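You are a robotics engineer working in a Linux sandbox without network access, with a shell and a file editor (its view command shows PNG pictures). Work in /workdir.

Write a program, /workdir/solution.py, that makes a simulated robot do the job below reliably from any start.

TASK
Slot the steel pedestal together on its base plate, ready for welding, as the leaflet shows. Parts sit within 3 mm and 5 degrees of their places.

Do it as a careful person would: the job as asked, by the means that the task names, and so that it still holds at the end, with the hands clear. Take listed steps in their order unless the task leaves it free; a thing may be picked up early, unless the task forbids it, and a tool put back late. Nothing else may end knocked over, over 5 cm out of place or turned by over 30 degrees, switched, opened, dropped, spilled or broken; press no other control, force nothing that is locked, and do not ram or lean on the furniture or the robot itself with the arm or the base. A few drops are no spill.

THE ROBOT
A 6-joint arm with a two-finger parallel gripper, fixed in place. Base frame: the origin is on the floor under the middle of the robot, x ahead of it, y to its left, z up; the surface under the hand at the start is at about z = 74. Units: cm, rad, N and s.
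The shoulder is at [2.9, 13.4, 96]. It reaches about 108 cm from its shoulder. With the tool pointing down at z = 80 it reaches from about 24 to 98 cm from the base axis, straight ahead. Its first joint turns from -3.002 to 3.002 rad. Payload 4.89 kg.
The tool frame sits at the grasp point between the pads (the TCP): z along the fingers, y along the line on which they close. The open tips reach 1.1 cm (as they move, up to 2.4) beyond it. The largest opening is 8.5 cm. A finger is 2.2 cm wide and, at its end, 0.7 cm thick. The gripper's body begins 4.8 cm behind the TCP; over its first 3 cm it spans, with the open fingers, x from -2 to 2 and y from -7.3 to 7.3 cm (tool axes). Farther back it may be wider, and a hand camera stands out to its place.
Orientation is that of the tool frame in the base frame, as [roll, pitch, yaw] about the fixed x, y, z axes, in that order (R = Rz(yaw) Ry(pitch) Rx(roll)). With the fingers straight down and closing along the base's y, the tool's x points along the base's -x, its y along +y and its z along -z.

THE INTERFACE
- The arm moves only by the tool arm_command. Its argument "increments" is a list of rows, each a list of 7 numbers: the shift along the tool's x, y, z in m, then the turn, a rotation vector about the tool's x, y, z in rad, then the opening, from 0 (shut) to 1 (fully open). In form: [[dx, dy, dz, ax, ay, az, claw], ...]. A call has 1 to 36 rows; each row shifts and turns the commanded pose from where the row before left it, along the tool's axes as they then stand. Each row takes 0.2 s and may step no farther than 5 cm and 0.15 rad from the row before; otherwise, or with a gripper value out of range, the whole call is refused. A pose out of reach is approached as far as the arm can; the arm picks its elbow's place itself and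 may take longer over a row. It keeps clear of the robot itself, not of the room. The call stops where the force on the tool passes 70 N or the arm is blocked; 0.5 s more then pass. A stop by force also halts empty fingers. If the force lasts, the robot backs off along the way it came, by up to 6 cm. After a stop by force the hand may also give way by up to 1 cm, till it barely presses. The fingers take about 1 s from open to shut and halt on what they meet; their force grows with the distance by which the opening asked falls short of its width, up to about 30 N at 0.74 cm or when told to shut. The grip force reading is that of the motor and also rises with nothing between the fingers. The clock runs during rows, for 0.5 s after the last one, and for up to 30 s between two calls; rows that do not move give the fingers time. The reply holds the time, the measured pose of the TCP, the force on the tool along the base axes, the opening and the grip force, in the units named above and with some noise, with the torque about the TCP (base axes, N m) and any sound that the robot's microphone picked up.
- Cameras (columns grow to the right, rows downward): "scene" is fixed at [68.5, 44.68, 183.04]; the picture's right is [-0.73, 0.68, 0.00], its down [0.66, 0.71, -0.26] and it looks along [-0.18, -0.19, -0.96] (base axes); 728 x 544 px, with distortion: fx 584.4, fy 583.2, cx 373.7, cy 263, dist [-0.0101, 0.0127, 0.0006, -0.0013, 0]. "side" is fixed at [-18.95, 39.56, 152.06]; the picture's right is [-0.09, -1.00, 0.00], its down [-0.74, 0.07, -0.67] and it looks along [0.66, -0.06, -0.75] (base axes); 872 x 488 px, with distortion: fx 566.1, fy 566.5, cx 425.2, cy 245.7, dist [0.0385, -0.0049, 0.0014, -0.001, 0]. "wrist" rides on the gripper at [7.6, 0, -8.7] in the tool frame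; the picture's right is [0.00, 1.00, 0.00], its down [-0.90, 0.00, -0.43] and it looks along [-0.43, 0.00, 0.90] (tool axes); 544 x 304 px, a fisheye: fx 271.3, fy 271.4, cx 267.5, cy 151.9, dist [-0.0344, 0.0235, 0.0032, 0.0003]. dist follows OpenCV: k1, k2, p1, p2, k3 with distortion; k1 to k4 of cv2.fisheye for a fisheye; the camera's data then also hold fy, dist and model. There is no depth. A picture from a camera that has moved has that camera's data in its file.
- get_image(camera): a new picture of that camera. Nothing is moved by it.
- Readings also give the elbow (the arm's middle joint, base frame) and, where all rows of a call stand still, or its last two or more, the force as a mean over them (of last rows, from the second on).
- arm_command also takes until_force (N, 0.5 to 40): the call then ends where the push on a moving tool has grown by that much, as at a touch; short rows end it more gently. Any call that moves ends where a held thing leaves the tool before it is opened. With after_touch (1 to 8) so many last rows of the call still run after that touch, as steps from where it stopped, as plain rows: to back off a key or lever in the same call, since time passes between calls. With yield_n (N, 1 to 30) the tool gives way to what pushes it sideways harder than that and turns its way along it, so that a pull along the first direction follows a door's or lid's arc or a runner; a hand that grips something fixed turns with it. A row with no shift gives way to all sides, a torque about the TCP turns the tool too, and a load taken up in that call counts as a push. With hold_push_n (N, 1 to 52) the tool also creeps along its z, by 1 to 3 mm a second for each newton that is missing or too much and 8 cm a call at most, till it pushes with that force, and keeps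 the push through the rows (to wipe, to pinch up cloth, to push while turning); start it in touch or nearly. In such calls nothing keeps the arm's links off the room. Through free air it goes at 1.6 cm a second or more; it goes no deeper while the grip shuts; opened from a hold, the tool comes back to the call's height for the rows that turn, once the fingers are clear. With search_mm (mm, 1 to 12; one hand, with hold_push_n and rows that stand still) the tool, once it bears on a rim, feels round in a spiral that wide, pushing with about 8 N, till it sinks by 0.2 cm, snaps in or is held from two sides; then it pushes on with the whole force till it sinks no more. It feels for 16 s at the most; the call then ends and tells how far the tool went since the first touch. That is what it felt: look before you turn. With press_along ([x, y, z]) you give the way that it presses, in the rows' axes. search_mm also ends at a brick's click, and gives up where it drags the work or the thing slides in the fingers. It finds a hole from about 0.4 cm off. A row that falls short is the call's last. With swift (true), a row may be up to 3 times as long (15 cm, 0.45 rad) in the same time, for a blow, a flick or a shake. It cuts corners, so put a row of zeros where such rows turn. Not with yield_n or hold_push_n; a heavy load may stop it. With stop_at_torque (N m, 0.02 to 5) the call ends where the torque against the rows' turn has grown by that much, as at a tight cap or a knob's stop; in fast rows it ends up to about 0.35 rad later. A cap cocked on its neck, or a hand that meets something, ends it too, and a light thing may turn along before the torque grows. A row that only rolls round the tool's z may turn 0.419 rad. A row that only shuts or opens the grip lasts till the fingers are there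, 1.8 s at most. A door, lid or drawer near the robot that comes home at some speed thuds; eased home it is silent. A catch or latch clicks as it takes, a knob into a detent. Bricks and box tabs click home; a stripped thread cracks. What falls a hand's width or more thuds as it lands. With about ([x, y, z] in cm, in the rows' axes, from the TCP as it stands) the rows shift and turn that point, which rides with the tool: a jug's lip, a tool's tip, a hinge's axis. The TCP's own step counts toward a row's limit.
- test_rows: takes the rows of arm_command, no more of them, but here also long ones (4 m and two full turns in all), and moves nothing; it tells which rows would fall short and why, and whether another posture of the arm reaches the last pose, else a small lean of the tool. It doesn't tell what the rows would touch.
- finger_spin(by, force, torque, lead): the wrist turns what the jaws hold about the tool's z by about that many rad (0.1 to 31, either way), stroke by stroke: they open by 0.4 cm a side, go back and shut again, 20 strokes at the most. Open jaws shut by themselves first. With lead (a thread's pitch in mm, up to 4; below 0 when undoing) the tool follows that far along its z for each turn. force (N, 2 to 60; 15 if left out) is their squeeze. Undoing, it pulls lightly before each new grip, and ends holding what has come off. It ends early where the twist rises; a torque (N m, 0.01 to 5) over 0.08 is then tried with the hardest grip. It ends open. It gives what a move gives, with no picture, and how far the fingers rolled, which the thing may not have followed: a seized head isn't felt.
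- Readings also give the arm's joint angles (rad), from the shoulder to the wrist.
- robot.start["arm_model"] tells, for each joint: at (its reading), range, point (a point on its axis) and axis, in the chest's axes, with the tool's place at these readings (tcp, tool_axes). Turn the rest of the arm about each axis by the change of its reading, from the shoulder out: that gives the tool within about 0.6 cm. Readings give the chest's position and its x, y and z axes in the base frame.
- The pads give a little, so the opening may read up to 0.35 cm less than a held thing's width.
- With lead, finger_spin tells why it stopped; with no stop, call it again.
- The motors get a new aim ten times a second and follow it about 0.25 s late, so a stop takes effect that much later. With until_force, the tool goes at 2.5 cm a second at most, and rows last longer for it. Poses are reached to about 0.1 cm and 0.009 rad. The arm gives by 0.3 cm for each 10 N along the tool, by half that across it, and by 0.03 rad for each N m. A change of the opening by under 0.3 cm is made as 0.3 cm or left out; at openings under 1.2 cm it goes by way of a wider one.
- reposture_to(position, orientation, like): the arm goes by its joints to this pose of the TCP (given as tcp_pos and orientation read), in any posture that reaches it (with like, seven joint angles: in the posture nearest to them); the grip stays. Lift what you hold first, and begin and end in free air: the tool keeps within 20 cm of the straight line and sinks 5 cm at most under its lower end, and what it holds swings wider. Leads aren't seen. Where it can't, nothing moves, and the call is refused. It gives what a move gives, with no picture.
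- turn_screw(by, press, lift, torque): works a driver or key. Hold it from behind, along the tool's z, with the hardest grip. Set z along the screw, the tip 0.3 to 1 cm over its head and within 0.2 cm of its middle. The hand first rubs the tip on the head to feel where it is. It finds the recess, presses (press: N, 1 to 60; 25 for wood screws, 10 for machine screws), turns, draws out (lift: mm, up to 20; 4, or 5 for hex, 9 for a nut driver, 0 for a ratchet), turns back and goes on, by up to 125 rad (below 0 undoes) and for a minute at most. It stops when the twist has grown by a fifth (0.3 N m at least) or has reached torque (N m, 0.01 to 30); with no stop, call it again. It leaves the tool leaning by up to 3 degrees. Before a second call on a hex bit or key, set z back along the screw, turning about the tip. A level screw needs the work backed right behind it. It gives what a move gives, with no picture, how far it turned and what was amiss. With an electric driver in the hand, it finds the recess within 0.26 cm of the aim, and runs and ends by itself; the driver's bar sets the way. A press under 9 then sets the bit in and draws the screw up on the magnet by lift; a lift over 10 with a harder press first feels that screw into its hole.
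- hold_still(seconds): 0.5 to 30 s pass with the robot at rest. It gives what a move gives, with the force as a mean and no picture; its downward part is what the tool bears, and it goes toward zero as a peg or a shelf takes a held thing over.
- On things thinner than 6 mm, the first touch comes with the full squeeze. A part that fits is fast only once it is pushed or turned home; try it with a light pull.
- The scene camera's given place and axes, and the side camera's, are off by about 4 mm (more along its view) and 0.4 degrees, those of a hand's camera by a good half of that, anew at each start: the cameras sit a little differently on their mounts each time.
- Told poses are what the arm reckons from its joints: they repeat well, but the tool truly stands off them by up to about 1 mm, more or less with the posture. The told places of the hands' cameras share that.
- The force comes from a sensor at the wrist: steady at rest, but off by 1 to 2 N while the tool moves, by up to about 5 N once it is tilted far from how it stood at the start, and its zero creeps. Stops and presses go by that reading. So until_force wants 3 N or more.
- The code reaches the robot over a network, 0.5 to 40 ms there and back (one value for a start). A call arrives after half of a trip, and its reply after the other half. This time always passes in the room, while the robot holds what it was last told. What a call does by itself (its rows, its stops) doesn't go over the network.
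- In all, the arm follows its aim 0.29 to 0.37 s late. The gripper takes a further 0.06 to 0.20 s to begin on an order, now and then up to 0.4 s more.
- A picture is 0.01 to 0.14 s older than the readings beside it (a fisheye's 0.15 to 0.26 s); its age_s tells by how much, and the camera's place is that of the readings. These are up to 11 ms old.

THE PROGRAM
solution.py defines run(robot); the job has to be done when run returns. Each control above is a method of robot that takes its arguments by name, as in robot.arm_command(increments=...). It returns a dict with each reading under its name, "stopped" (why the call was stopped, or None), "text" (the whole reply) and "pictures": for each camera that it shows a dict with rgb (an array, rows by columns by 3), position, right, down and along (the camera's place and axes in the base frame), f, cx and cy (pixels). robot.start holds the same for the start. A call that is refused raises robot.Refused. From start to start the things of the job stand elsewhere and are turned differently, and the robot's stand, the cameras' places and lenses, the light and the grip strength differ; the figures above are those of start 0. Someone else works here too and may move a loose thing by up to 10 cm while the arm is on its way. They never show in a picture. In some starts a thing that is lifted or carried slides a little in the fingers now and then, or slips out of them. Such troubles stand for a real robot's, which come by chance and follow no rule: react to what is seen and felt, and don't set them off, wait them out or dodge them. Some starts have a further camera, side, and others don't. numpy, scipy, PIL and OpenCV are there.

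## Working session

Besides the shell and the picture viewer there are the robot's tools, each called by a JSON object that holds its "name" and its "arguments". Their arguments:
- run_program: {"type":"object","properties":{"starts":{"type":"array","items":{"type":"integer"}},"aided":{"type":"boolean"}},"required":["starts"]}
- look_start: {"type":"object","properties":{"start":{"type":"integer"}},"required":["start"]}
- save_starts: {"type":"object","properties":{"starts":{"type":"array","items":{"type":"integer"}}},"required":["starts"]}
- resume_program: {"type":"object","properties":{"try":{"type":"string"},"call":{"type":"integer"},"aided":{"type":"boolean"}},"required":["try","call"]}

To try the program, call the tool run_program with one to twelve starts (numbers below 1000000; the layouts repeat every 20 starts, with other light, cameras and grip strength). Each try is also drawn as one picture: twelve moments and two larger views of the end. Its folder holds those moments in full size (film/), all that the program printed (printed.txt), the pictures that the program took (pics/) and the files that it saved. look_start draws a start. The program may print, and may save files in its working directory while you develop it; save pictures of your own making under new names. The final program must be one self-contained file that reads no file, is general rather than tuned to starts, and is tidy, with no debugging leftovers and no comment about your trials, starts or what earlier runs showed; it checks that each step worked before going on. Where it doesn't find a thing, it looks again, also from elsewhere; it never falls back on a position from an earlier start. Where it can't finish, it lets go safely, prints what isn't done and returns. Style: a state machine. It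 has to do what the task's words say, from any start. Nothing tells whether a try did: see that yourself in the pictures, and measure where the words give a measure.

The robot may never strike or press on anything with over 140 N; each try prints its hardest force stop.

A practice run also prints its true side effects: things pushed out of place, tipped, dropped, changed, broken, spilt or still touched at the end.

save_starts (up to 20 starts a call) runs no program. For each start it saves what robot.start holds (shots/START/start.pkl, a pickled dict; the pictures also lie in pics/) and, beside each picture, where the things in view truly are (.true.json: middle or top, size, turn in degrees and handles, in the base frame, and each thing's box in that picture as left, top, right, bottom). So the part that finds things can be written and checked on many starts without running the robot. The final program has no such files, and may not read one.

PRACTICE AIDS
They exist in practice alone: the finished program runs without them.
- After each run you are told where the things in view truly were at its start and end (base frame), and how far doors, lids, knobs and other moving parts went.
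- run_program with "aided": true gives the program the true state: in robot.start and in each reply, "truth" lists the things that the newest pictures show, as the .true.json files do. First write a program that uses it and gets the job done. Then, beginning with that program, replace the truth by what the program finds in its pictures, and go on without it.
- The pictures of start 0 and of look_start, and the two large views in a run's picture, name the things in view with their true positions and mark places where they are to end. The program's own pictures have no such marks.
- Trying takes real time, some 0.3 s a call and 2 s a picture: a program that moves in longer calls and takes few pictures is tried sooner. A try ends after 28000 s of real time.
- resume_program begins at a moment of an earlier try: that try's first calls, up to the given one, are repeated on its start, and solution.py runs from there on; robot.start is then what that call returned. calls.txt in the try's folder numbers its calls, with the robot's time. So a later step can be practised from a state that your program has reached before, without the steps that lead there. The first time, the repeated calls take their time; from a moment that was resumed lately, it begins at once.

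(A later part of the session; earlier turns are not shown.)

{"name": "run_program", "arguments": {"starts": [53,54,55,56,57,58,59,60,61,62,63,64], "aided": true}}

```text
start 53: the program ran to its end; ended at 774 s after 461 calls; force stops 0; side effects: none; picture: runs/026_start53/film.png
truly, at the start (base frame, cm): long web middle [31.1, 60.8, 77.7], turned -45.0 degrees; long web middle [27.6, 57.3, 77.7], turned -45.0 degrees; cross rib middle [68.2, 23.7, 76.9], turned -45.0 degrees; cross rib middle [64.7, 20.2, 76.9], turned -45.0 degrees; cross rib middle [61.2, 16.6, 76.9], turned -45.0 degrees; end plate middle [19.1, 55.9, 77.4], turned -45.0 degrees; end plate middle [26.2, 48.8, 77.4], turned -45.0 degrees; slotted top plate middle [59.0, 7.4, 76.6], turned -45.0 degrees; wide bush middle [76.5, 3.4, 75.2], turned -115.0 degrees; wide bush middle [63.6, -5.8, 75.2], turned 50.0 degrees; lifting lug middle [15.2, 50.6, 76.8], turned -45.0 degrees; lifting lug middle [20.9, 44.9, 76.8], turned -45.0 degrees; corner boss middle [58.6, 37.8, 75.2], turned 174.0 degrees; corner boss middle [82.7, 33.3, 75.2], turned -7.0 degrees; corner boss middle [70.9, 29.8, 75.2], turned 46.0 degrees; corner boss middle [89.1, 17.1, 75.2], turned -11.0 degrees
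truly, at the end (base frame, cm): long web middle [44.5, 34.7, 77.3], turned -45.0 degrees; long web middle [47.4, 37.5, 77.3], turned -45.0 degrees; cross rib middle [42.1, 40.0, 77.5], turned 45.0 degrees; cross rib middle [46.0, 36.1, 77.5], turned 45.0 degrees; cross rib middle [49.9, 32.2, 77.5], turned 45.0 degrees; end plate middle [51.4, 30.6, 77.0], turned -135.0 degrees; end plate middle [40.4, 41.6, 77.0], turned -135.0 degrees; slotted top plate middle [45.9, 36.1, 80.2], turned -45.0 degrees; wide bush middle [44.0, 38.1, 80.8], turned -76.0 degrees; wide bush middle [47.9, 34.2, 80.8], turned 98.0 degrees; lifting lug middle [50.8, 31.1, 81.9], turned -135.0 degrees; lifting lug middle [41.0, 41.0, 81.9], turned -135.0 degrees; corner boss middle [56.9, 32.5, 75.3], turned 167.0 degrees; corner boss middle [35.0, 39.7, 75.3], turned 18.0 degrees; corner boss middle [49.6, 25.2, 75.3], turned 81.0 degrees; corner boss middle [42.3, 47.1, 75.3], turned 32.0 degrees
END real 723 s; calls 461 pics 91 left []

start 54: the program ran to its end; ended at 743 s after 429 calls; force stops 0; side effects: none; picture: runs/026_start54/film.png
truly, at the start (base frame, cm): long web middle [31.1, 75.0, 77.7], turned -45.0 degrees; long web middle [27.6, 71.4, 77.7], turned -45.0 degrees; cross rib middle [68.2, 37.8, 76.9], turned -45.0 degrees; cross rib middle [64.7, 34.3, 76.9], turned -45.0 degrees; cross rib middle [61.2, 30.8, 76.9], turned -45.0 degrees; end plate middle [19.1, 70.0, 77.4], turned -45.0 degrees; end plate middle [26.2, 62.9, 77.4], turned -45.0 degrees; slotted top plate middle [59.0, 21.6, 76.6], turned -45.0 degrees; wide bush middle [69.2, 8.6, 75.2], turned -105.0 degrees; wide bush middle [58.2, 39.8, 75.2], turned -17.0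 degrees; lifting lug middle [15.2, 64.7, 76.8], turned -45.0 degrees; lifting lug middle [20.9, 59.0, 76.8], turned -45.0 degrees; corner boss middle [71.5, 14.2, 75.2], turned 1.0 degrees; corner boss middle [63.7, 52.6, 75.2], turned 108.0 degrees; corner boss middle [84.3, 40.7, 75.2], turned -59.0 degrees; corner boss middle [88.7, 22.7, 75.2], turned 88.0 degrees
truly, at the end (base frame, cm): long web middle [44.6, 48.8, 77.3], turned -45.0 degrees; long web middle [47.4, 51.6, 77.3], turned -45.0 degrees; cross rib middle [42.1, 54.1, 77.5], turned 45.0 degrees; cross rib middle [46.0, 50.2, 77.5], turned 45.0 degrees; cross rib middle [49.9, 46.3, 77.5], turned 45.0 degrees; end plate middle [51.4, 44.7, 77.0], turned -135.0 degrees; end plate middle [40.5, 55.7, 77.0], turned -135.0 degrees; slotted top plate middle [46.0, 50.2, 80.2], turned -45.0 degrees; wide bush middle [47.9, 48.2, 80.8], turned -65.0 degrees; wide bush middle [44.1, 52.1, 80.8], turned 0.0 degrees; lifting lug middle [50.9, 45.2, 81.9], turned -135.0 degrees; lifting lug middle [41.0, 55.1, 81.9], turned -135.0 degrees; corner boss middle [35.0, 53.8, 75.3], turned 51.0 degrees; corner boss middle [42.4, 61.2, 75.3], turned 129.0 degrees; corner boss middle [56.9, 46.6, 75.3], turned -39.0 degrees; corner boss middle [49.6, 39.3, 75.3], turned 128.0 degrees
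END real 697 s; calls 429 pics 90 left []

start 55: the program ran to its end; ended at 762 s after 457 calls; force stops 0; side effects: none; picture: runs/026_start55/film.png
truly, at the start (base frame, cm): long web middle [20.5, 71.4, 77.7], turned -45.0 degrees; long web middle [17.0, 67.9, 77.7], turned -45.0 degrees; cross rib middle [57.6, 34.3, 76.9], turned -45.0 degrees; cross rib middle [54.1, 30.8, 76.9], turned -45.0 degrees; cross rib middle [50.6, 27.2, 76.9], turned -45.0 degrees; end plate middle [8.5, 66.5, 77.4], turned -45.0 degrees; end plate middle [15.6, 59.4, 77.4], turned -45.0 degrees; slotted top plate middle [48.4, 18.0, 76.6], turned -45.0 degrees; wide bush middle [53.5, 53.8, 75.2], turned -19.0 degrees; wide bush middle [79.5, 30.0, 75.2], turned 18.0 degrees; lifting lug middle [4.6, 61.2, 76.8], turned -45.0 degrees; lifting lug middle [10.3, 55.5, 76.8], turned -45.0 degrees; corner boss middle [49.0, 6.7, 75.2], turned -113.0 degrees; corner boss middle [69.3, 14.2, 75.2], turned 1.0 degrees; corner boss middle [35.5, 31.0, 75.2], turned -64.0 degrees; corner boss middle [74.4, 31.0, 75.2], turned -144.0 degrees
truly, at the end (base frame, cm): long web middle [33.9, 45.3, 77.3], turned -45.0 degrees; long web middle [36.8, 48.1, 77.3], turned -45.0 degrees; cross rib middle [31.5, 50.5, 77.5], turned 45.0 degrees; cross rib middle [35.3, 46.7, 77.5], turned 45.0 degrees; cross rib middle [39.2, 42.8, 77.5], turned 45.0 degrees; end plate middle [40.8, 41.2, 77.0], turned -135.0 degrees; end plate middle [29.8, 52.2, 77.0], turned -135.0 degrees; slotted top plate middle [35.4, 46.7, 80.2], turned -45.0 degrees; wide bush middle [37.3, 44.7, 80.8], turned -20.0 degrees; wide bush middle [33.4, 48.6, 80.8], turned 47.0 degrees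; lifting lug middle [40.3, 41.7, 81.9], turned -135.0 degrees; lifting lug middle [30.4, 51.6, 81.9], turned -135.0 degrees; corner boss middle [39.0, 35.7, 75.3], turned -72.0 degrees; corner boss middle [31.8, 57.7, 75.3], turned 51.0 degrees; corner boss middle [24.4, 50.3, 75.3], turned -48.0 degrees; corner boss middle [46.3, 43.0, 75.3], turned -126.0 degrees
END real 707 s; calls 457 pics 94 left []

start 56: the program ran to its end; ended at 765 s after 432 calls; force stops 0; side effects: none; picture: runs/026_start56/film.png
truly, at the start (base frame, cm): long web middle [24.0, 75.0, 77.7], turned -45.0 degrees; long web middle [20.5, 71.4, 77.7], turned -45.0 degrees; cross rib middle [61.2, 37.8, 76.9], turned -45.0 degrees; cross rib middle [57.6, 34.3, 76.9], turned -45.0 degrees; cross rib middle [54.1, 30.8, 76.9], turned -45.0 degrees; end plate middle [12.0, 70.0, 77.4], turned -45.0 degrees; end plate middle [19.1, 62.9, 77.4], turned -45.0 degrees; slotted top plate middle [52.0, 21.6, 76.6], turned -45.0 degrees; wide bush middle [48.7, 14.3, 75.2], turned -60.0 degrees; wide bush middle [79.8, 42.1, 75.2], turned 115.0 degrees; lifting lug middle [8.1, 64.7, 76.8], turned -45.0 degrees; lifting lug middle [13.8, 59.0, 76.8], turned -45.0 degrees; corner boss middle [73.2, 16.4, 75.2], turned 136.0 degrees; corner boss middle [74.2, 34.3, 75.2], turned -65.0 degrees; corner boss middle [55.7, 48.6, 75.2], turned 152.0 degrees; corner boss middle [70.6, 19.9, 75.2], turned 24.0 degrees
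truly, at the end (base frame, cm): long web middle [37.5, 48.8, 77.3], turned -45.0 degrees; long web middle [40.3, 51.7, 77.3], turned -45.0 degrees; cross rib middle [35.0, 54.1, 77.5], turned 45.0 degrees; cross rib middle [38.9, 50.2, 77.5], turned 45.0 degrees; cross rib middle [42.8, 46.3, 77.5], turned 45.0 degrees; end plate middle [44.4, 44.7, 77.0], turned -135.0 degrees; end plate middle [33.4, 55.7, 77.0], turned -135.0 degrees; slotted top plate middle [38.9, 50.2, 80.2], turned -45.0 degrees; wide bush middle [37.0, 52.2, 80.8], turned -18.0 degrees; wide bush middle [40.9, 48.3, 80.8], turned 133.0 degrees; lifting lug middle [43.9, 45.3, 81.9], turned -135.0 degrees; lifting lug middle [34.0, 55.2, 81.9], turned -135.0 degrees; corner boss middle [42.5, 39.2, 75.3], turned 176.0 degrees; corner boss middle [35.3, 61.2, 75.3], turned -25.0 degrees; corner boss middle [49.9, 46.6, 75.3], turned 152.0 degrees; corner boss middle [28.0, 53.8, 75.3], turned 74.0 degrees
END real 718 s; calls 432 pics 90 left []

start 57: the program ran to its end; ended at 932 s after 536 calls; force stops 0; side effects: none; picture: runs/026_start57/film.png
truly, at the start (base frame, cm): long web middle [20.5, 64.4, 77.7], turned -45.0 degrees; long web middle [17.0, 60.8, 77.7], turned -45.0 degrees; cross rib middle [57.6, 27.2, 76.9], turned -45.0 degrees; cross rib middle [54.1, 23.7, 76.9], turned -45.0 degrees; cross rib middle [50.6, 20.2, 76.9], turned -45.0 degrees; end plate middle [8.5, 59.4, 77.4], turned -45.0 degrees; end plate middle [15.5, 52.3, 77.4], turned -45.0 degrees; slotted top plate middle [48.4, 11.0, 76.6], turned -45.0 degrees; wide bush middle [62.8, -0.4, 75.2], turned -19.0 degrees; wide bush middle [76.1, 16.4, 75.2], turned -52.0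 degrees; lifting lug middle [4.6, 54.1, 76.8], turned -45.0 degrees; lifting lug middle [10.2, 48.4, 76.8], turned -45.0 degrees; corner boss middle [30.5, 26.5, 75.2], turned 13.0 degrees; corner boss middle [67.5, 7.4, 75.2], turned -12.0 degrees; corner boss middle [66.2, 28.8, 75.2], turned 62.0 degrees; corner boss middle [35.6, 21.1, 75.2], turned 36.0 degrees
truly, at the end (base frame, cm): long web middle [33.9, 38.2, 77.3], turned -45.0 degrees; long web middle [36.8, 41.0, 77.3], turned -45.0 degrees; cross rib middle [39.2, 35.8, 77.5], turned 45.0 degrees; cross rib middle [35.3, 39.7, 77.5], turned 45.0 degrees; cross rib middle [31.5, 43.5, 77.5], turned 45.0 degrees; end plate middle [40.8, 34.2, 77.0], turned -135.0 degrees; end plate middle [29.9, 45.1, 77.0], turned -135.0 degrees; slotted top plate middle [35.4, 39.6, 80.2], turned -45.0 degrees; wide bush middle [37.3, 37.7, 80.8], turned -72.0 degrees; wide bush middle [33.4, 41.6, 80.8], turned -12.0 degrees; lifting lug middle [40.3, 34.7, 81.9], turned -135.0 degrees; lifting lug middle [30.4, 44.6, 81.9], turned -135.0 degrees; corner boss middle [46.3, 36.0, 75.3], turned 11.0 degrees; corner boss middle [31.8, 50.6, 75.3], turned 46.0 degrees; corner boss middle [39.0, 28.7, 75.3], turned 73.0 degrees; corner boss middle [24.4, 43.2, 75.3], turned 65.0 degrees
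END real 838 s; calls 536 pics 119 left []

start 58: the program ran to its end; ended at 763 s after 441 calls; force stops 0; side effects: none; picture: runs/026_start58/film.png
truly, at the start (base frame, cm): long web middle [41.7, 71.4, 77.7], turned -45.0 degrees; long web middle [38.2, 67.9, 77.7], turned -45.0 degrees; cross rib middle [78.8, 34.3, 76.9], turned -45.0 degrees; cross rib middle [75.3, 30.8, 76.9], turned -45.0 degrees; cross rib middle [71.8, 27.2, 76.9], turned -45.0 degrees; end plate middle [29.7, 66.5, 77.4], turned -45.0 degrees; end plate middle [36.8, 59.4, 77.4], turned -45.0 degrees; slotted top plate middle [69.6, 18.0, 76.6], turned -45.0 degrees; wide bush middle [90.2, 13.3, 75.2], turned -174.0 degrees; wide bush middle [54.4, 22.4, 75.2], turned 136.0 degrees; lifting lug middle [25.8, 61.2, 76.8], turned -45.0 degrees; lifting lug middle [31.5, 55.5, 76.8], turned -45.0 degrees; corner boss middle [95.9, 32.5, 75.2], turned -142.0 degrees; corner boss middle [65.2, 11.2, 75.2], turned 17.0 degrees; corner boss middle [81.7, 3.0, 75.2], turned 85.0 degrees; corner boss middle [61.0, 29.5, 75.2], turned -53.0 degrees
truly, at the end (base frame, cm): long web middle [55.1, 45.3, 77.3], turned -45.0 degrees; long web middle [58.0, 48.1, 77.3], turned -45.0 degrees; cross rib middle [52.7, 50.6, 77.5], turned 45.0 degrees; cross rib middle [56.6, 46.7, 77.5], turned 45.0 degrees; cross rib middle [60.5, 42.8, 77.5], turned 45.0 degrees; end plate middle [62.1, 41.2, 77.0], turned -135.0 degrees; end plate middle [51.1, 52.2, 77.0], turned -135.0 degrees; slotted top plate middle [56.6, 46.7, 80.2], turned -45.0 degrees; wide bush middle [58.5, 44.8, 80.8], turned -143.0 degrees; wide bush middle [54.6, 48.7, 80.8], turned 156.0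 degrees; lifting lug middle [61.5, 41.8, 81.9], turned -135.0 degrees; lifting lug middle [51.6, 51.7, 81.9], turned -135.0 degrees; corner boss middle [60.1, 35.8, 75.3], turned -132.0 degrees; corner boss middle [45.6, 50.3, 75.3], turned 57.0 degrees; corner boss middle [67.5, 43.1, 75.3], turned 118.0 degrees; corner boss middle [53.0, 57.7, 75.3], turned 27.0 degrees
END real 725 s; calls 441 pics 92 left []

start 59: the program ran to its end; ended at 1231 s after 721 calls; force stops 0; side effects: none; picture: runs/026_start59/film.png
truly, at the start (base frame, cm): long web middle [27.6, 64.4, 77.7], turned -45.0 degrees; long web middle [24.0, 60.8, 77.7], turned -45.0 degrees; cross rib middle [64.7, 27.2, 76.9], turned -45.0 degrees; cross rib middle [61.2, 23.7, 76.9], turned -45.0 degrees; cross rib middle [57.6, 20.2, 76.9], turned -45.0 degrees; end plate middle [15.5, 59.4, 77.4], turned -45.0 degrees; end plate middle [22.6, 52.3, 77.4], turned -45.0 degrees; slotted top plate middle [55.5, 11.0, 76.6], turned -45.0 degrees; wide bush middle [51.4, 44.9, 75.2], turned 41.0 degrees; wide bush middle [77.2, 35.1, 75.2], turned -169.0 degrees; lifting lug middle [11.7, 54.1, 76.8], turned -45.0 degrees; lifting lug middle [17.3, 48.4, 76.8], turned -45.0 degrees; corner boss middle [49.7, 5.3, 75.2], turned 100.0 degrees; corner boss middle [81.3, 10.8, 75.2], turned -133.0 degrees; corner boss middle [58.2, 39.0, 75.2], turned 166.0 degrees; corner boss middle [79.6, 6.0, 75.2], turned 156.0 degrees
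truly, at the end (base frame, cm): long web middle [41.0, 38.2, 77.3], turned -45.0 degrees; long web middle [43.8, 41.0, 77.3], turned -45.0 degrees; cross rib middle [38.5, 43.5, 77.5], turned 45.0 degrees; cross rib middle [42.4, 39.6, 77.5], turned 45.0 degrees; cross rib middle [46.3, 35.7, 77.5], turned 45.0 degrees; end plate middle [37.0, 45.1, 77.0], turned -135.0 degrees; end plate middle [48.0, 34.1, 77.0], turned -135.0 degrees; slotted top plate middle [42.4, 39.6, 80.2], turned -45.0 degrees; wide bush middle [44.4, 37.7, 80.8], turned 41.0 degrees; wide bush middle [40.5, 41.5, 80.8], turned -150.0 degrees; lifting lug middle [47.4, 34.7, 81.9], turned -135.0 degrees; lifting lug middle [37.4, 44.6, 81.9], turned -135.0 degrees; corner boss middle [31.4, 43.2, 75.3], turned 149.0 degrees; corner boss middle [38.8, 50.6, 75.3], turned -85.0 degrees; corner boss middle [53.4, 36.0, 75.3], turned 165.0 degrees; corner boss middle [46.0, 28.6, 75.3], turned -156.0 degrees
END real 1098 s; calls 721 pics 116 left []

start 60: the program ran to its end; ended at 751 s after 427 calls; force stops 0; side effects: none; picture: runs/026_start60/film.png
truly, at the start (base frame, cm): long web middle [31.1, 60.8, 77.7], turned -45.0 degrees; long web middle [27.6, 57.3, 77.7], turned -45.0 degrees; cross rib middle [68.2, 23.7, 76.9], turned -45.0 degrees; cross rib middle [64.7, 20.2, 76.9], turned -45.0 degrees; cross rib middle [61.2, 16.6, 76.9], turned -45.0 degrees; end plate middle [19.1, 55.9, 77.4], turned -45.0 degrees; end plate middle [26.2, 48.8, 77.4], turned -45.0 degrees; slotted top plate middle [59.0, 7.4, 76.6], turned -45.0 degrees; wide bush middle [40.1, 27.2, 75.2], turned -39.0 degrees; wide bush middle [86.4, 7.1, 75.2], turned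 -88.0 degrees; lifting lug middle [15.2, 50.6, 76.8], turned -45.0 degrees; lifting lug middle [20.9, 44.9, 76.8], turned -45.0 degrees; corner boss middle [71.1, 5.9, 75.7], turned 56.0 degrees; corner boss middle [80.8, 6.1, 75.2], turned -143.0 degrees; corner boss middle [85.6, 30.2, 75.2], turned 44.0 degrees; corner boss middle [50.5, 5.0, 75.2], turned -39.0 degrees
truly, at the end (base frame, cm): long web middle [44.5, 34.6, 77.3], turned -45.0 degrees; long web middle [47.4, 37.5, 77.3], turned -45.0 degrees; cross rib middle [42.1, 39.9, 77.5], turned 45.0 degrees; cross rib middle [46.0, 36.0, 77.5], turned 45.0 degrees; cross rib middle [49.8, 32.2, 77.5], turned 45.0 degrees; end plate middle [51.5, 30.6, 77.0], turned -135.0 degrees; end plate middle [40.5, 41.5, 77.0], turned -135.0 degrees; slotted top plate middle [46.0, 36.0, 80.2], turned -45.0 degrees; wide bush middle [48.0, 34.1, 80.8], turned -39.0 degrees; wide bush middle [44.0, 38.0, 80.8], turned -48.0 degrees; lifting lug middle [50.9, 31.1, 81.9], turned -135.0 degrees; lifting lug middle [41.0, 41.0, 81.9], turned -135.0 degrees; corner boss middle [42.4, 47.0, 75.3], turned 106.0 degrees; corner boss middle [35.0, 39.7, 75.3], turned -102.0 degrees; corner boss middle [57.0, 32.5, 75.3], turned 54.0 degrees; corner boss middle [49.6, 25.2, 75.3], turned 13.0 degrees
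END real 703 s; calls 427 pics 93 left []

start 61: the program ran to its end; ended at 748 s after 418 calls; force stops 0; side effects: none; picture: runs/026_start61/film.png
truly, at the start (base frame, cm): long web middle [31.1, 67.9, 77.7], turned -45.0 degrees; long web middle [27.6, 64.3, 77.7], turned -45.0 degrees; cross rib middle [68.2, 30.8, 76.9], turned -45.0 degrees; cross rib middle [64.7, 27.2, 76.9], turned -45.0 degrees; cross rib middle [61.2, 23.7, 76.9], turned -45.0 degrees; end plate middle [19.1, 62.9, 77.4], turned -45.0 degrees; end plate middle [26.2, 55.9, 77.4], turned -45.0 degrees; slotted top plate middle [59.0, 14.5, 76.6], turned -45.0 degrees; wide bush middle [86.4, 31.6, 75.2], turned -49.0 degrees; wide bush middle [84.5, 24.7, 75.2], turned 63.0 degrees; lifting lug middle [15.2, 57.6, 76.8], turned -45.0 degrees; lifting lug middle [20.9, 52.0, 76.8], turned -45.0 degrees; corner boss middle [62.8, 37.1, 75.2], turned -129.0 degrees; corner boss middle [56.0, 6.9, 75.2], turned 64.0 degrees; corner boss middle [70.1, 46.6, 75.2], turned -121.0 degrees; corner boss middle [76.3, 5.5, 75.2], turned 17.0 degrees
truly, at the end (base frame, cm): long web middle [44.6, 41.7, 77.3], turned -45.0 degrees; long web middle [47.4, 44.5, 77.3], turned -45.0 degrees; cross rib middle [42.1, 47.0, 77.5], turned 45.0 degrees; cross rib middle [46.0, 43.2, 77.5], turned 45.0 degrees; cross rib middle [49.9, 39.3, 77.5], turned 45.0 degrees; end plate middle [51.5, 37.6, 77.0], turned -135.0 degrees; end plate middle [40.5, 48.6, 77.0], turned -135.0 degrees; slotted top plate middle [46.0, 43.1, 80.2], turned -45.0 degrees; wide bush middle [47.9, 41.2, 80.8], turned -31.0 degrees; wide bush middle [44.0, 45.1, 80.8], turned 94.0 degrees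; lifting lug middle [50.9, 38.2, 81.9], turned -135.0 degrees; lifting lug middle [41.0, 48.1, 81.9], turned -135.0 degrees; corner boss middle [35.0, 46.8, 75.3], turned -108.0 degrees; corner boss middle [42.4, 54.1, 75.3], turned 114.0 degrees; corner boss middle [56.9, 39.6, 75.3], turned -123.0 degrees; corner boss middle [49.6, 32.2, 75.3], turned 64.0 degrees
END real 676 s; calls 418 pics 90 left []

start 62: the program ran to its end; ended at 769 s after 447 calls; force stops 0; side effects: none; picture: runs/026_start62/film.png
truly, at the start (base frame, cm): long web middle [31.1, 60.8, 77.7], turned -45.0 degrees; long web middle [27.6, 57.3, 77.7], turned -45.0 degrees; cross rib middle [68.2, 23.7, 76.9], turned -45.0 degrees; cross rib middle [64.7, 20.2, 76.9], turned -45.0 degrees; cross rib middle [61.2, 16.6, 76.9], turned -45.0 degrees; end plate middle [19.1, 55.9, 77.4], turned -45.0 degrees; end plate middle [26.2, 48.8, 77.4], turned -45.0 degrees; slotted top plate middle [59.0, 7.4, 76.6], turned -45.0 degrees; wide bush middle [52.0, 49.1, 75.2], turned 174.0 degrees; wide bush middle [82.2, 30.7, 75.2], turned -117.0 degrees; lifting lug middle [15.2, 50.6, 76.8], turned -45.0 degrees; lifting lug middle [20.9, 44.9, 76.8], turned -45.0 degrees; corner boss middle [39.4, 25.8, 75.2], turned -24.0 degrees; corner boss middle [84.3, 11.5, 75.2], turned 65.0 degrees; corner boss middle [53.7, 2.1, 75.2], turned -159.0 degrees; corner boss middle [69.5, 31.7, 75.2], turned -105.0 degrees
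truly, at the end (base frame, cm): long web middle [44.6, 34.7, 77.3], turned -45.0 degrees; long web middle [47.4, 37.5, 77.3], turned -45.0 degrees; cross rib middle [42.1, 39.9, 77.5], turned 45.0 degrees; cross rib middle [46.0, 36.1, 77.5], turned 45.0 degrees; cross rib middle [49.9, 32.2, 77.5], turned 45.0 degrees; end plate middle [51.5, 30.6, 77.0], turned -135.0 degrees; end plate middle [40.5, 41.6, 77.0], turned -135.0 degrees; slotted top plate middle [46.0, 36.1, 80.2], turned -45.0 degrees; wide bush middle [48.0, 34.1, 80.8], turned 164.0 degrees; wide bush middle [44.1, 38.0, 80.8], turned -97.0 degrees; lifting lug middle [50.9, 31.1, 81.9], turned -135.0 degrees; lifting lug middle [41.0, 41.0, 81.9], turned -135.0 degrees; corner boss middle [35.0, 39.7, 75.3], turned -3.0 degrees; corner boss middle [56.9, 32.4, 75.3], turned 84.0 degrees; corner boss middle [49.6, 25.1, 75.3], turned -110.0 degrees; corner boss middle [42.4, 47.0, 75.3], turned -74.0 degrees
END real 685 s; calls 447 pics 93 left []

start 63: the program ran to its end; ended at 718 s after 431 calls; force stops 0; side effects: none; picture: runs/026_start63/film.png
truly, at the start (base frame, cm): long web middle [31.1, 67.9, 77.7], turned -45.0 degrees; long web middle [27.6, 64.4, 77.7], turned -45.0 degrees; cross rib middle [68.2, 30.8, 76.9], turned -45.0 degrees; cross rib middle [64.7, 27.2, 76.9], turned -45.0 degrees; cross rib middle [61.2, 23.7, 76.9], turned -45.0 degrees; end plate middle [19.1, 62.9, 77.4], turned -45.0 degrees; end plate middle [26.2, 55.9, 77.4], turned -45.0 degrees; slotted top plate middle [59.0, 14.5, 76.6], turned -45.0 degrees; wide bush middle [46.4, 26.5, 75.2], turned 55.0 degrees; wide bush middle [91.8, 19.4, 75.2], turned 125.0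 degrees; lifting lug middle [15.2, 57.6, 76.8], turned -45.0 degrees; lifting lug middle [20.8, 52.0, 76.8], turned -45.0 degrees; corner boss middle [83.8, 30.2, 75.2], turned 40.0 degrees; corner boss middle [87.3, 27.5, 75.2], turned 75.0 degrees; corner boss middle [78.2, 42.6, 75.2], turned 54.0 degrees; corner boss middle [69.3, 3.0, 75.2], turned 110.0 degrees
truly, at the end (base frame, cm): long web middle [44.5, 41.7, 77.3], turned -45.0 degrees; long web middle [47.4, 44.6, 77.3], turned -45.0 degrees; cross rib middle [42.1, 47.0, 77.5], turned 45.0 degrees; cross rib middle [46.0, 43.1, 77.5], turned 45.0 degrees; cross rib middle [49.9, 39.3, 77.5], turned 45.0 degrees; end plate middle [51.4, 37.7, 77.0], turned -135.0 degrees; end plate middle [40.4, 48.6, 77.0], turned -135.0 degrees; slotted top plate middle [46.0, 43.2, 80.2], turned -45.0 degrees; wide bush middle [44.0, 45.1, 80.8], turned 73.0 degrees; wide bush middle [47.9, 41.2, 80.8], turned 152.0 degrees; lifting lug middle [50.9, 38.2, 81.9], turned -135.0 degrees; lifting lug middle [41.0, 48.2, 81.9], turned -135.0 degrees; corner boss middle [49.6, 32.2, 75.3], turned 68.0 degrees; corner boss middle [42.4, 54.1, 75.3], turned 113.0 degrees; corner boss middle [57.0, 39.6, 75.3], turned 60.0 degrees; corner boss middle [35.0, 46.7, 75.3], turned 157.0 degrees
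END real 679 s; calls 431 pics 90 left []

start 64: the program ran to its end; ended at 760 s after 429 calls; force stops 0; side effects: none; picture: runs/026_start64/film.png
truly, at the start (base frame, cm): long web middle [31.1, 75.0, 77.7], turned -45.0 degrees; long web middle [27.6, 71.4, 77.7], turned -45.0 degrees; cross rib middle [68.2, 37.8, 76.9], turned -45.0 degrees; cross rib middle [64.7, 34.3, 76.9], turned -45.0 degrees; cross rib middle [61.2, 30.8, 76.9], turned -45.0 degrees; end plate middle [19.1, 70.0, 77.4], turned -45.0 degrees; end plate middle [26.2, 62.9, 77.4], turned -45.0 degrees; slotted top plate middle [59.0, 21.6, 76.6], turned -45.0 degrees; wide bush middle [56.1, 11.5, 75.2], turned 18.0 degrees; wide bush middle [41.7, 30.4, 75.2], turned -35.0 degrees; lifting lug middle [15.2, 64.7, 76.8], turned -45.0 degrees; lifting lug middle [20.8, 59.0, 76.8], turned -45.0 degrees; corner boss middle [70.2, 6.8, 75.2], turned 51.0 degrees; corner boss middle [88.1, 39.3, 75.2], turned -145.0 degrees; corner boss middle [45.9, 26.5, 75.2], turned -1.0 degrees; corner boss middle [43.7, 37.4, 75.2], turned 92.0 degrees
truly, at the end (base frame, cm): long web middle [44.6, 48.8, 77.3], turned -45.0 degrees; long web middle [47.4, 51.7, 77.3], turned -45.0 degrees; cross rib middle [42.1, 54.1, 77.5], turned 45.0 degrees; cross rib middle [46.0, 50.3, 77.5], turned 45.0 degrees; cross rib middle [49.8, 46.4, 77.5], turned 45.0 degrees; end plate middle [51.4, 44.7, 77.0], turned -135.0 degrees; end plate middle [40.4, 55.7, 77.0], turned -135.0 degrees; slotted top plate middle [46.0, 50.2, 80.2], turned -45.0 degrees; wide bush middle [47.9, 48.3, 80.8], turned 55.0 degrees; wide bush middle [44.0, 52.2, 80.8], turned -14.0 degrees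; lifting lug middle [50.9, 45.2, 81.9], turned -135.0 degrees; lifting lug middle [41.0, 55.2, 81.9], turned -135.0 degrees; corner boss middle [42.3, 61.2, 75.3], turned 108.0 degrees; corner boss middle [49.6, 39.3, 75.3], turned -127.0 degrees; corner boss middle [35.0, 53.9, 75.3], turned 31.0 degrees; corner boss middle [56.9, 46.6, 75.3], turned 90.0 degrees
END real 669 s; calls 429 pics 93 left []
```

```bash
cd /workdir; python3 sm.py 026 | cut -c1-190 | grep -v "  plan"
```

```text
##### 026_start53 w4[-0.08,-0.05] w1 r1 r1 r1 p1 p1 p1 b2 b1 l1 l1 b1 b1 b1 b1 | scans 6 exam 6 base [] maxF 3.2 left []
##### 026_start54 w1 w1 r1 r1 r1 p1 p1 p1 b1 b1 l1 l1 b1 b1 b1 b1 | scans 5 exam 6 base [] maxF 2.4 left []
##### 026_start55 w1 w2 r1 r1 r1 p1 p1 p1 b1 b1 l1 l1 b1 b1 b1 b3[0.05,-0.09] | scans 9 exam 6 base [] maxF 2.1 left []
##### 026_start56 w1 w1 r1 r1 r1 p4[-0.1,-0.05] p1 p1 b1 b1 l1 l1 b1 b1 b1 b1 | scans 5 exam 6 base [] maxF 12.7 left []
##### 026_start57 w1 w1 r1 r1(sl0.27) r1 p1 p1(sl2.08) p1 b1 b1 l1 l1 b2 b1 b1 b1 | scans 13 exam 12 base [] maxF 13.3 left []
  125 trouble: stopped in row 8: the held thing left the tool; the commanded pose is now the mea
  136   found cross rib [19.22, -4.45, 3.9] [16.2, 0.0, 0.0] err [0.03, -0.03, -0.06] tilt 0
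  261 trouble: stopped in row 5: the held thing left the tool; the commanded pose is now the mea
  292   found wide bush [49.97, -3.72, 1.22] [-158.8, 0.0, 90.0] err [0.04, 0.02, 0.02] tilt 90
  309   found wide bush [24.46, 4.49, 2.65] [3.3, 0.0, 0.0] err [0.03, -0.07, -0.11] tilt 0
##### 026_start58 w1 w1 r1 r1 r1 p2 p1 p1 b1 b1 l1 l1 b2 b1 b1 b1 | scans 4 exam 7 base [] maxF 11.9 left []
##### 026_start59 w1 w1 r1 r1 r1 p24(sl3.72)[0.02,0.06]FAIL p24(sl0.19)[-0.0,-0.04] p1 p12[-0.03,-0.01] b1 b1 l1 l1 b1 b1 b1 b1 | scans 9 exam 12 base ['([0.04, -0.02], 0.0)'] maxF 13.5 left
  218 == put_aside end plate call 273 t=487.8 w=0.4
  229   found end plate [22.61, -0.34, 4.47] [3.8, -16.9, 2.2] err [0.25, -0.08, -0.14] tilt 24
  319 trouble: stopped in row 9: the held thing left the tool; the commanded pose is now the mea
  344   found top plate [16.57, -11.72, 1.59] [3.1, -9.2, 0.4] err [-0.07, -0.02, -0.05] tilt 9
##### 026_start60 w1 w1 r1 r1(sl0.42) r1 p1(sl0.25) p1 p1 b1 b1 l1 l1 b1 b1 b1 b1 | scans 8 exam 6 base [] maxF 12.4 left []
##### 026_start61 w1 w1 r1 r1 r1 p1 p1(sl0.29) p1 b1 b1 l1 l1 b1 b1 b1 b1 | scans 5 exam 6 base [] maxF 2.8 left []
##### 026_start62 w1 w1 r1 r1 r1 p1 p1 p1 b1 b1 l1 l1 b1 b6[-0.06,-0.1] b1 b1 | scans 8 exam 6 base ['([-0.02, 0.02], 0.0)'] maxF 2.9 left []
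##### 026_start63 w1 w1 r1 r1 r1 p1 p1 p1 b1 b1 l1 l1 b1 b1 b2 b1 | scans 5 exam 6 base ['([0.02, -0.01], 0.0)'] maxF 2.7 left []
##### 026_start64 w1 w1 r1 r1 r1 p1 p1 p1 b1 b1 l1 l1 b1 b1 b2 b1 | scans 8 exam 6 base [] maxF 12.9 left []
```

```bash
cd /workdir; cat src/p1_base.py; sed -n 40,100p src/p2_find.py
```

```text
"""Slots the steel pedestal together on its base plate, in the leaflet's order.

Lengths are in cm. Poses are 4 x 4 matrices in the work frame: its origin lies on the bench under
the middle of the base plate, x runs along the plate, y away from the robot and z up. A part's own
frame sits in the middle of its top face, with x along its length.
"""
import copy
from collections import Counter
from dataclasses import dataclass, replace
from itertools import product

import cv2
import numpy as np
from numpy.linalg import inv, norm
from scipy.ndimage import map_coordinates, maximum_filter
from scipy.spatial.transform import Rotation

QUARTER = np.pi / 2


# ---------------------------------------------------------------- poses

def pose_of(x=0.0, y=0.0, z=0.0, yaw=0.0, pitch=0.0, roll=0.0):
    pose = np.eye(4)
    pose[:3, :3] = Rotation.from_euler("xyz", [roll, pitch, yaw]).as_matrix()
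    pose[:3, 3] = x, y, z
    return pose


def hand_at(x, y, z, heading, lean=0.0):
    """Fingers down, the wrist camera looking toward heading, the tips leaning that way by lean."""
    return pose_of(x, y, z, heading, np.pi - lean)


def shifted(pose, x=0.0, y=0.0, z=0.0):
    moved = np.array(pose)
    moved[..., :3, 3] += x, y, z
    return moved


def at_height(pose, z):
    return shifted(pose, z=z - pose[2, 3])


def carried(pose, points):
    return np.asarray(points, float) @ pose[:3, :3].T + pose[:3, 3]


def turn_between(a, b):
    return Rotation.from_matrix(a[:3, :3].T @ b[:3, :3]).as_rotvec()


def poses_between(a, b, step, turn=0.14):
    """Evenly spaced poses from just after a up to b."""
    shift, spin = b[:3, 3] - a[:3, 3], turn_between(a, b)
    count = int(np.ceil(max(1, norm(shift) / step, norm(spin) / turn)))
    poses = []
    for share in np.arange(1, count + 1) / count:
        pose = shifted(a, *shift * share)
        pose[:3, :3] = a[:3, :3] @ Rotation.from_rotvec(spin * share).as_matrix()
        poses.append(pose)
    return poses


def grid(xs, ys, z):
    x, y = np.meshgrid(xs, ys)
    return np.stack([x, y, np.full(x.shape, z)], -1)


# ---------------------------------------------------------------- pictures

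def bright_metal(rgb):
    """High on the steel and brass parts, low on the bench and the racks."""
    return np.maximum(1.25 * rgb[..., 0] - 0.25 * rgb[..., 2], 0)


def dull_steel(rgb):
    """High on the base plate, low on the green bench and in dark openings."""
    return rgb[..., 0] - 0.4 * rgb[..., 1]


def bench(rgb):
    """1 on the green bench, 0 on anything else."""
    excess = (rgb[..., 1] - np.maximum(rgb[..., 0], rgb[..., 2])) / (rgb[..., 1] + 20)
    return np.clip((excess - 0.04) / 0.08, 0, 1)


def not_bench(rgb):
    return 100 * (1 - bench(rgb))


def paper(rgb):
    """1 on what is light and has little colour, 0 on anything else."""
    level = rgb.min(-1) / np.percentile(rgb.mean(-1), 90)
    return np.clip((level - 0.4) / 0.2, 0, 1) * (1 - bench(rgb))


class Picture:
    """A picture with its camera's lens and pose."""

    def __init__(self, data):
        self.rgb = np.asarray(data["rgb"], np.float32)
        self.focal = np.array([data["f"], data.get("fy", data["f"])])
        self.centre = np.array([data["cx"], data["cy"]])
        self.lens = np.array(data.get("dist", np.zeros(5)), float)
        self.fisheye = data.get("model") == "fisheye"
        self.pose = pose_of(*data["position"])
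        axes = np.array([data["right"], data["down"], data["along"]]).T
        self.pose[:3, :3] = Rotation.from_matrix(axes).as_matrix()

    @property
    def eye(self):
        return self.pose[:3, 3]

    def posed(self, pose):
        other = copy.copy(self)
        other.pose = pose
        return other

    def project(self, points):
        q = (np.asarray(points, float) - self.eye) @ self.pose[:3, :3]
        k = self.lens
        if self.fisheye:
            side = norm(q[..., :2], axis=-1) + 1e-9
            angle = np.minimum(np.arctan2(side, q[..., 2]), 1.5)
            bent = angle * np.polyval([*k[::-1], 1], angle ** 2)
            flat = q[..., :2] * (bent / side)[..., None]
        else:
            x, y = (np.clip(q[..., i] / np.maximum(q[..., 2], 1e-3), -1.3, 1.3) for i in (0, 1))
            r = x * x + y * y
            gain = 1 + r * (k[0] + r * (k[1] + r * k[4]))
            flat = np.stack([x * gain + 2 * k[2] * x * y + k[3] * (r + 2 * x * x),
                             y * gain + 2 * k[3] * x * y + k[2] * (r + 2 * y * y)], -1)
        return flat * self.focal + self.centre

    def sample(self, image, points, outside=np.nan):
        """The image's values at a two-dimensional array of points."""
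        pixels = self.project(points).astype(np.float32)
        return cv2.remap(image.astype(np.float32), pixels, None, cv2.INTER_LINEAR, borderValue=outside)

    def covered(self, boxes):
        """An image that is 1 where these boxes (pose, half sizes) show."""
        image = np.zeros(self.rgb.shape[:2], np.uint8)
        lattice = np.array(list(product(np.linspace(-1, 1, 5), repeat=3)))
        for pose, half in boxes:
            pixels = self.project(carried(pose, lattice * (half + 0.1)))
            cv2.fillConvexPoly(image, cv2.convexHull(np.rint(pixels).astype(np.int32)), 1)
        return image


# ---------------------------------------------------------------- outlines
# An outline is an array of rows: a point on an edge, the normal of the face that ends there and
# the normal of the face beyond.

def side_normals(corners):
    sides = np.roll(corners, -1, 0) - corners
    return sides[:, ::-1] * [1, -1] / norm(sides, axis=1, keepdims=True)


def polygon(corners, spacing=0.45):
    """A level face whose corners run anticlockwise, or a hole in one if they run clockwise."""
    corners, rows = np.array(corners, float), []
    for a, b, normal in zip(corners, np.roll(corners, -1, 0), side_normals(corners)):
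        count = int(np.ceil(norm(b - a) / spacing))
        rows += [(*(a + (b - a) * (i + 0.5) / count), 0, 0, 0, 1, *normal, 0) for i in range(count)]
    return np.array(rows)


def rectangle(x, y, length, width):
    return [(x + a * length / 2, y + b * width / 2) for a, b in ((-1, -1), (1, -1), (1, 1), (-1, 1))]


def slot(x, y, length, width):
    return polygon(rectangle(x, y, length, width)[::-1], 0.35)


def circle(x, y, radius, hole=False):
    angles = np.linspace(0, 2 * np.pi, 4 * int(2 + 4 * radius), endpoint=False)
    c, s, o, side = np.cos(angles), np.sin(angles), 0 * angles, -1 if hole else 1
    return np.c_[x + radius * c, y + radius * s, o, o, o, o + 1, side * c, side * s, o]


def placed(pose, outline):
    turn = pose[:3, :3].T
    return np.c_[carried(pose, outline[:, :3]), outline[:, 3:6] @ turn, outline[:, 6:] @ turn]


def underside(outline, depth):
    return outline * [1, 1, 1, 1, 1, -1, 1, 1, 1] - np.eye(9)[2] * depth


def both_ways(*outlines):
    edges = np.vstack(outlines)
    return np.vstack([edges, edges[:, [0, 1, 2, 6, 7, 8, 3, 4, 5]]])


def slab(corners, thickness, holes=()):
    """All the edges of a level plate."""
    face, normals = np.vstack([polygon(corners), *holes]), side_normals(np.array(corners, float))
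    uprights = [(*corner, -thickness / 2, *before, 0, *after, 0)
                for corner, before, after in zip(corners, np.roll(normals, 1, 0), normals)]
    return both_ways(face, underside(face, thickness), uprights)


def edge_frames(picture, outline):
    """Where the outline's points fall in the picture, and the unit normals off the face there."""
    points = outline[:, :3]
    pixels = picture.project(points)
    along = picture.project(points + 0.01 * np.cross(outline[:, 3:6], outline[:, 6:])) - pixels
    outward = picture.project(points + 0.01 * outline[:, 6:]) - pixels
    normals = along[:, ::-1] * [-1, 1] / (norm(along, axis=1, keepdims=True) + 1e-12)
    return pixels, normals * np.sign((normals * outward).sum(1, keepdims=True))


def find_edges(picture, outline, image, reach):
    """Looks up to reach pixels across each point of the outline for a step down off the face."""
    pixels, normals = edge_frames(picture, outline)
    offsets = np.arange(-reach - 1, reach + 1.01, 0.25)
    spots = pixels[:, None] + normals[:, None] * offsets[None, :, None]
    smooth = cv2.GaussianBlur(image, (0, 0), max(0.5, reach / 5))
    profile = map_coordinates(smooth, [spots[..., 1], spots[..., 0]], order=3, mode="nearest")
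    steps, offsets = profile[:, :-4] - profile[:, 4:], offsets[2:-2]
    peaks = steps * (steps == maximum_filter(steps, (1, 3))) * np.exp(-0.5 * (offsets / reach) ** 2)
    rows, best = np.arange(len(steps)), peaks[:, 1:-1].argmax(1) + 1
    before, peak, after = (steps[rows, best + i] for i in (-1, 0, 1))
    offset = offsets[best] + 0.125 * np.clip((before - after) / (before - 2 * peak + after - 1e-9), -2, 2)
    inside = ((pixels > 3) & (pixels < np.array(image.shape[::-1]) - 4)).all(1)
    found = inside & (peaks[rows, best] > 0) & (peak > 4 / max(1, reach / 4))
    return pixels + normals * offset[:, None], normals, found, inside


def fit_edges(views, guess, spread, channel, reaches):
    """Fits numbers to pictures: views(numbers) pairs each picture with the outline it should show.

    Gives the numbers and the share of the outline's points in view that lie on an edge.
    """
    guess, spread = np.array(guess, float), np.maximum(spread, 1e-5)
    numbers, images = guess.copy(), [channel(picture.rgb) for picture, _ in views(guess)]

    def misses(trial):
        return np.concatenate([((picture.project(outline[:, :3]) - spots) * normals).sum(1)[found]
                               for (picture, outline), (spots, normals, found, _) in zip(views(trial), edges)])

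    for reach in reaches:
        edges = [find_edges(*view, image, reach) for view, image in zip(views(numbers), images)]
        for _ in range(4):
            miss = misses(numbers)
            slopes = np.stack([(misses(numbers + step) - miss) / 1e-5 for step in np.eye(len(guess)) * 1e-5], 1)
            weighted = slopes.T / (1 + (miss / max(0.3, reach / 4)) ** 2)
            numbers -= np.linalg.solve(weighted @ slopes + np.diag(spread ** -2),
                                       weighted @ miss + (numbers - guess) / spread ** 2)
    return numbers, (abs(misses(numbers)) < 1).sum() / max(1, sum(inside.sum() for *_, inside in edges))


def match_outline(picture, channel, outline, place, radius, turn, boxes=()):
    """Slides and turns an outline over what a picture shows round a place, leaving out the boxes.

    Gives the best fits as pairs of a score (1 at most) and the pose that takes the outline there.
    """
    cell, height = 0.15, outline[:, 2].mean()
    sight = np.array([*place[:2], height]) - picture.eye
    shear = np.outer(height - outline[:, 2], sight[:2] / sight[2])
    extent = norm(outline[:, :2], axis=1).max()
    half = int((extent + abs(shear).max()) / cell) + 2
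    span = np.arange(-int(radius / cell) - half, int(radius / cell) + half + 1) * cell
    ground = grid(place[0] + span, place[1] + span, height)
    flat = cv2.GaussianBlur(picture.sample(np.log(channel(picture.rgb) + 30), ground), (0, 0), 0.9)
    slopes = np.nan_to_num(np.gradient(flat)[::-1]) * (1 - picture.sample(picture.covered(boxes), ground, 1))
    slopes /= norm(slopes, axis=0) + 0.04
    yaws = np.linspace(0, turn, int(turn * extent / 0.3) + 1, endpoint=False)
    scores = []
    for yaw in yaws:
        turned = placed(pose_of(yaw=yaw), outline)
        columns, rows = np.rint((turned[:, :2] + shear) / cell).astype(int).T + half
        kernels = np.zeros((2 * half + 1, 2 * half + 1, 2), np.float32)
        np.add.at(kernels, (rows, columns), -turned[:, 6:8] / norm(turned[:, 6:8], axis=1).sum())
        scores.append(sum(cv2.matchTemplate(slopes[i], kernels[..., i], cv2.TM_CCORR) for i in (0, 1)))
    best, which = np.max(scores, 0), np.argmax(scores, 0)
    peaks = np.argwhere((best > 0.15) & (best == maximum_filter(best, 9)))
    fits = [(best[i, j], pose_of(*ground[i + half, j + half, :2], yaw=yaws[which[i, j]])) for i, j in peaks]
    return sorted(fits, key=lambda fit: -fit[0])[:8]
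    return [(sheet, np.array([LEAFLET_WIDTH, 0.6, LEAFLET_HEIGHT]) / 2),
            (leaflet @ pose_of(0, LEAFLET_FOOT / 2), np.array([LEAFLET_WIDTH, LEAFLET_FOOT, 1.0]) / 2),
            (leaflet @ pose_of(0, 12.5, 7), np.array([LEAFLET_WIDTH, 9, 14]) / 2)]


def find_fixture(pictures):
    """The pose of the base plate and its two racks as gaps in the bench's green, and a score."""
    cell = 0.5
    xs, ys = np.arange(-70, 160, cell), np.arange(-140, 140, cell)
    ground = grid(xs, ys, BASE_TOP)
    green = np.max([picture.sample(bench(picture.rgb), ground, 0) for picture in pictures], 0)
    span = np.arange(-48, 48.1, cell)
    points = grid(span, span, 0)
    best = (-1, None)
    for yaw in np.radians(np.arange(0, 360, 1.5)):
        local = carried(pose_of(yaw=-yaw), points)
        outside = np.min([np.maximum(abs(local[..., 0] - x) - length / 2, abs(local[..., 1] - y) - width / 2)
                          for x, y, length, width in (BASE, *RACKS)], 0)
        margin, face = (outside > 0) & (outside < 2.5), (outside < 0) & (outside > -4)
        scores = cv2.filter2D(green, -1, margin / margin.sum() - face / face.sum(), borderType=cv2.BORDER_CONSTANT)
        row, column = np.unravel_index(scores.argmax(), scores.shape)
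        if scores[row, column] > best[0]:
            best = (scores[row, column], pose_of(xs[column], ys[row], 0, yaw))
    return best[1], best[0]


def leaflet_border(inset):
    """Points round the leaflet's sheet, that far inside its edge, from the middle of its foot."""
    half = LEAFLET_WIDTH / 2 - inset
    flat = ([(x, y) for x in np.linspace(-19, 19, 12) for y in (inset, LEAFLET_HEIGHT - inset)]
            + [(x, y) for x in (-half, half) for y in np.linspace(2, LEAFLET_HEIGHT - 2, 10)])
    return np.array([(x, y * np.sin(LEAFLET_LEAN), y * np.cos(LEAFLET_LEAN)) for x, y in flat])


def find_leaflet(pictures):
    """The pose of the standing leaflet, from its light outline in the pictures, and a score."""
    images = [cv2.GaussianBlur(paper(picture.rgb) - 0.5 * bench(picture.rgb), (0, 0), 1.5) for picture in pictures]

    def search(xs, ys, yaws, inset):
        feet = grid(xs, ys, 0).reshape(-1, 1, 3)
        best = (-np.inf,)
        for yaw in yaws:
            inner, outer = (feet + carried(pose_of(yaw=yaw), leaflet_border(s * inset)) for s in (1, -1))
            scores = sum(np.nan_to_num(picture.sample(image, inner) - picture.sample(image, outer)).mean(1)
                         for picture, image in zip(pictures, images))
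            best = max(best, (scores.max() / len(pictures), *feet[scores.argmax(), 0, :2], yaw))
        return best

    score, x, y, yaw = search(np.arange(-50, 51, 2.0), np.arange(0, 41, 2.0), np.radians(np.arange(-60, 61, 4)), 2.0)
    near = np.arange(-3, 3.1, 0.4)
    score, x, y, yaw = search(x + near, y + near, yaw + np.radians(np.arange(-5, 5.1, 1)), 0.8)
    return pose_of(x, y, 0, yaw), score
```

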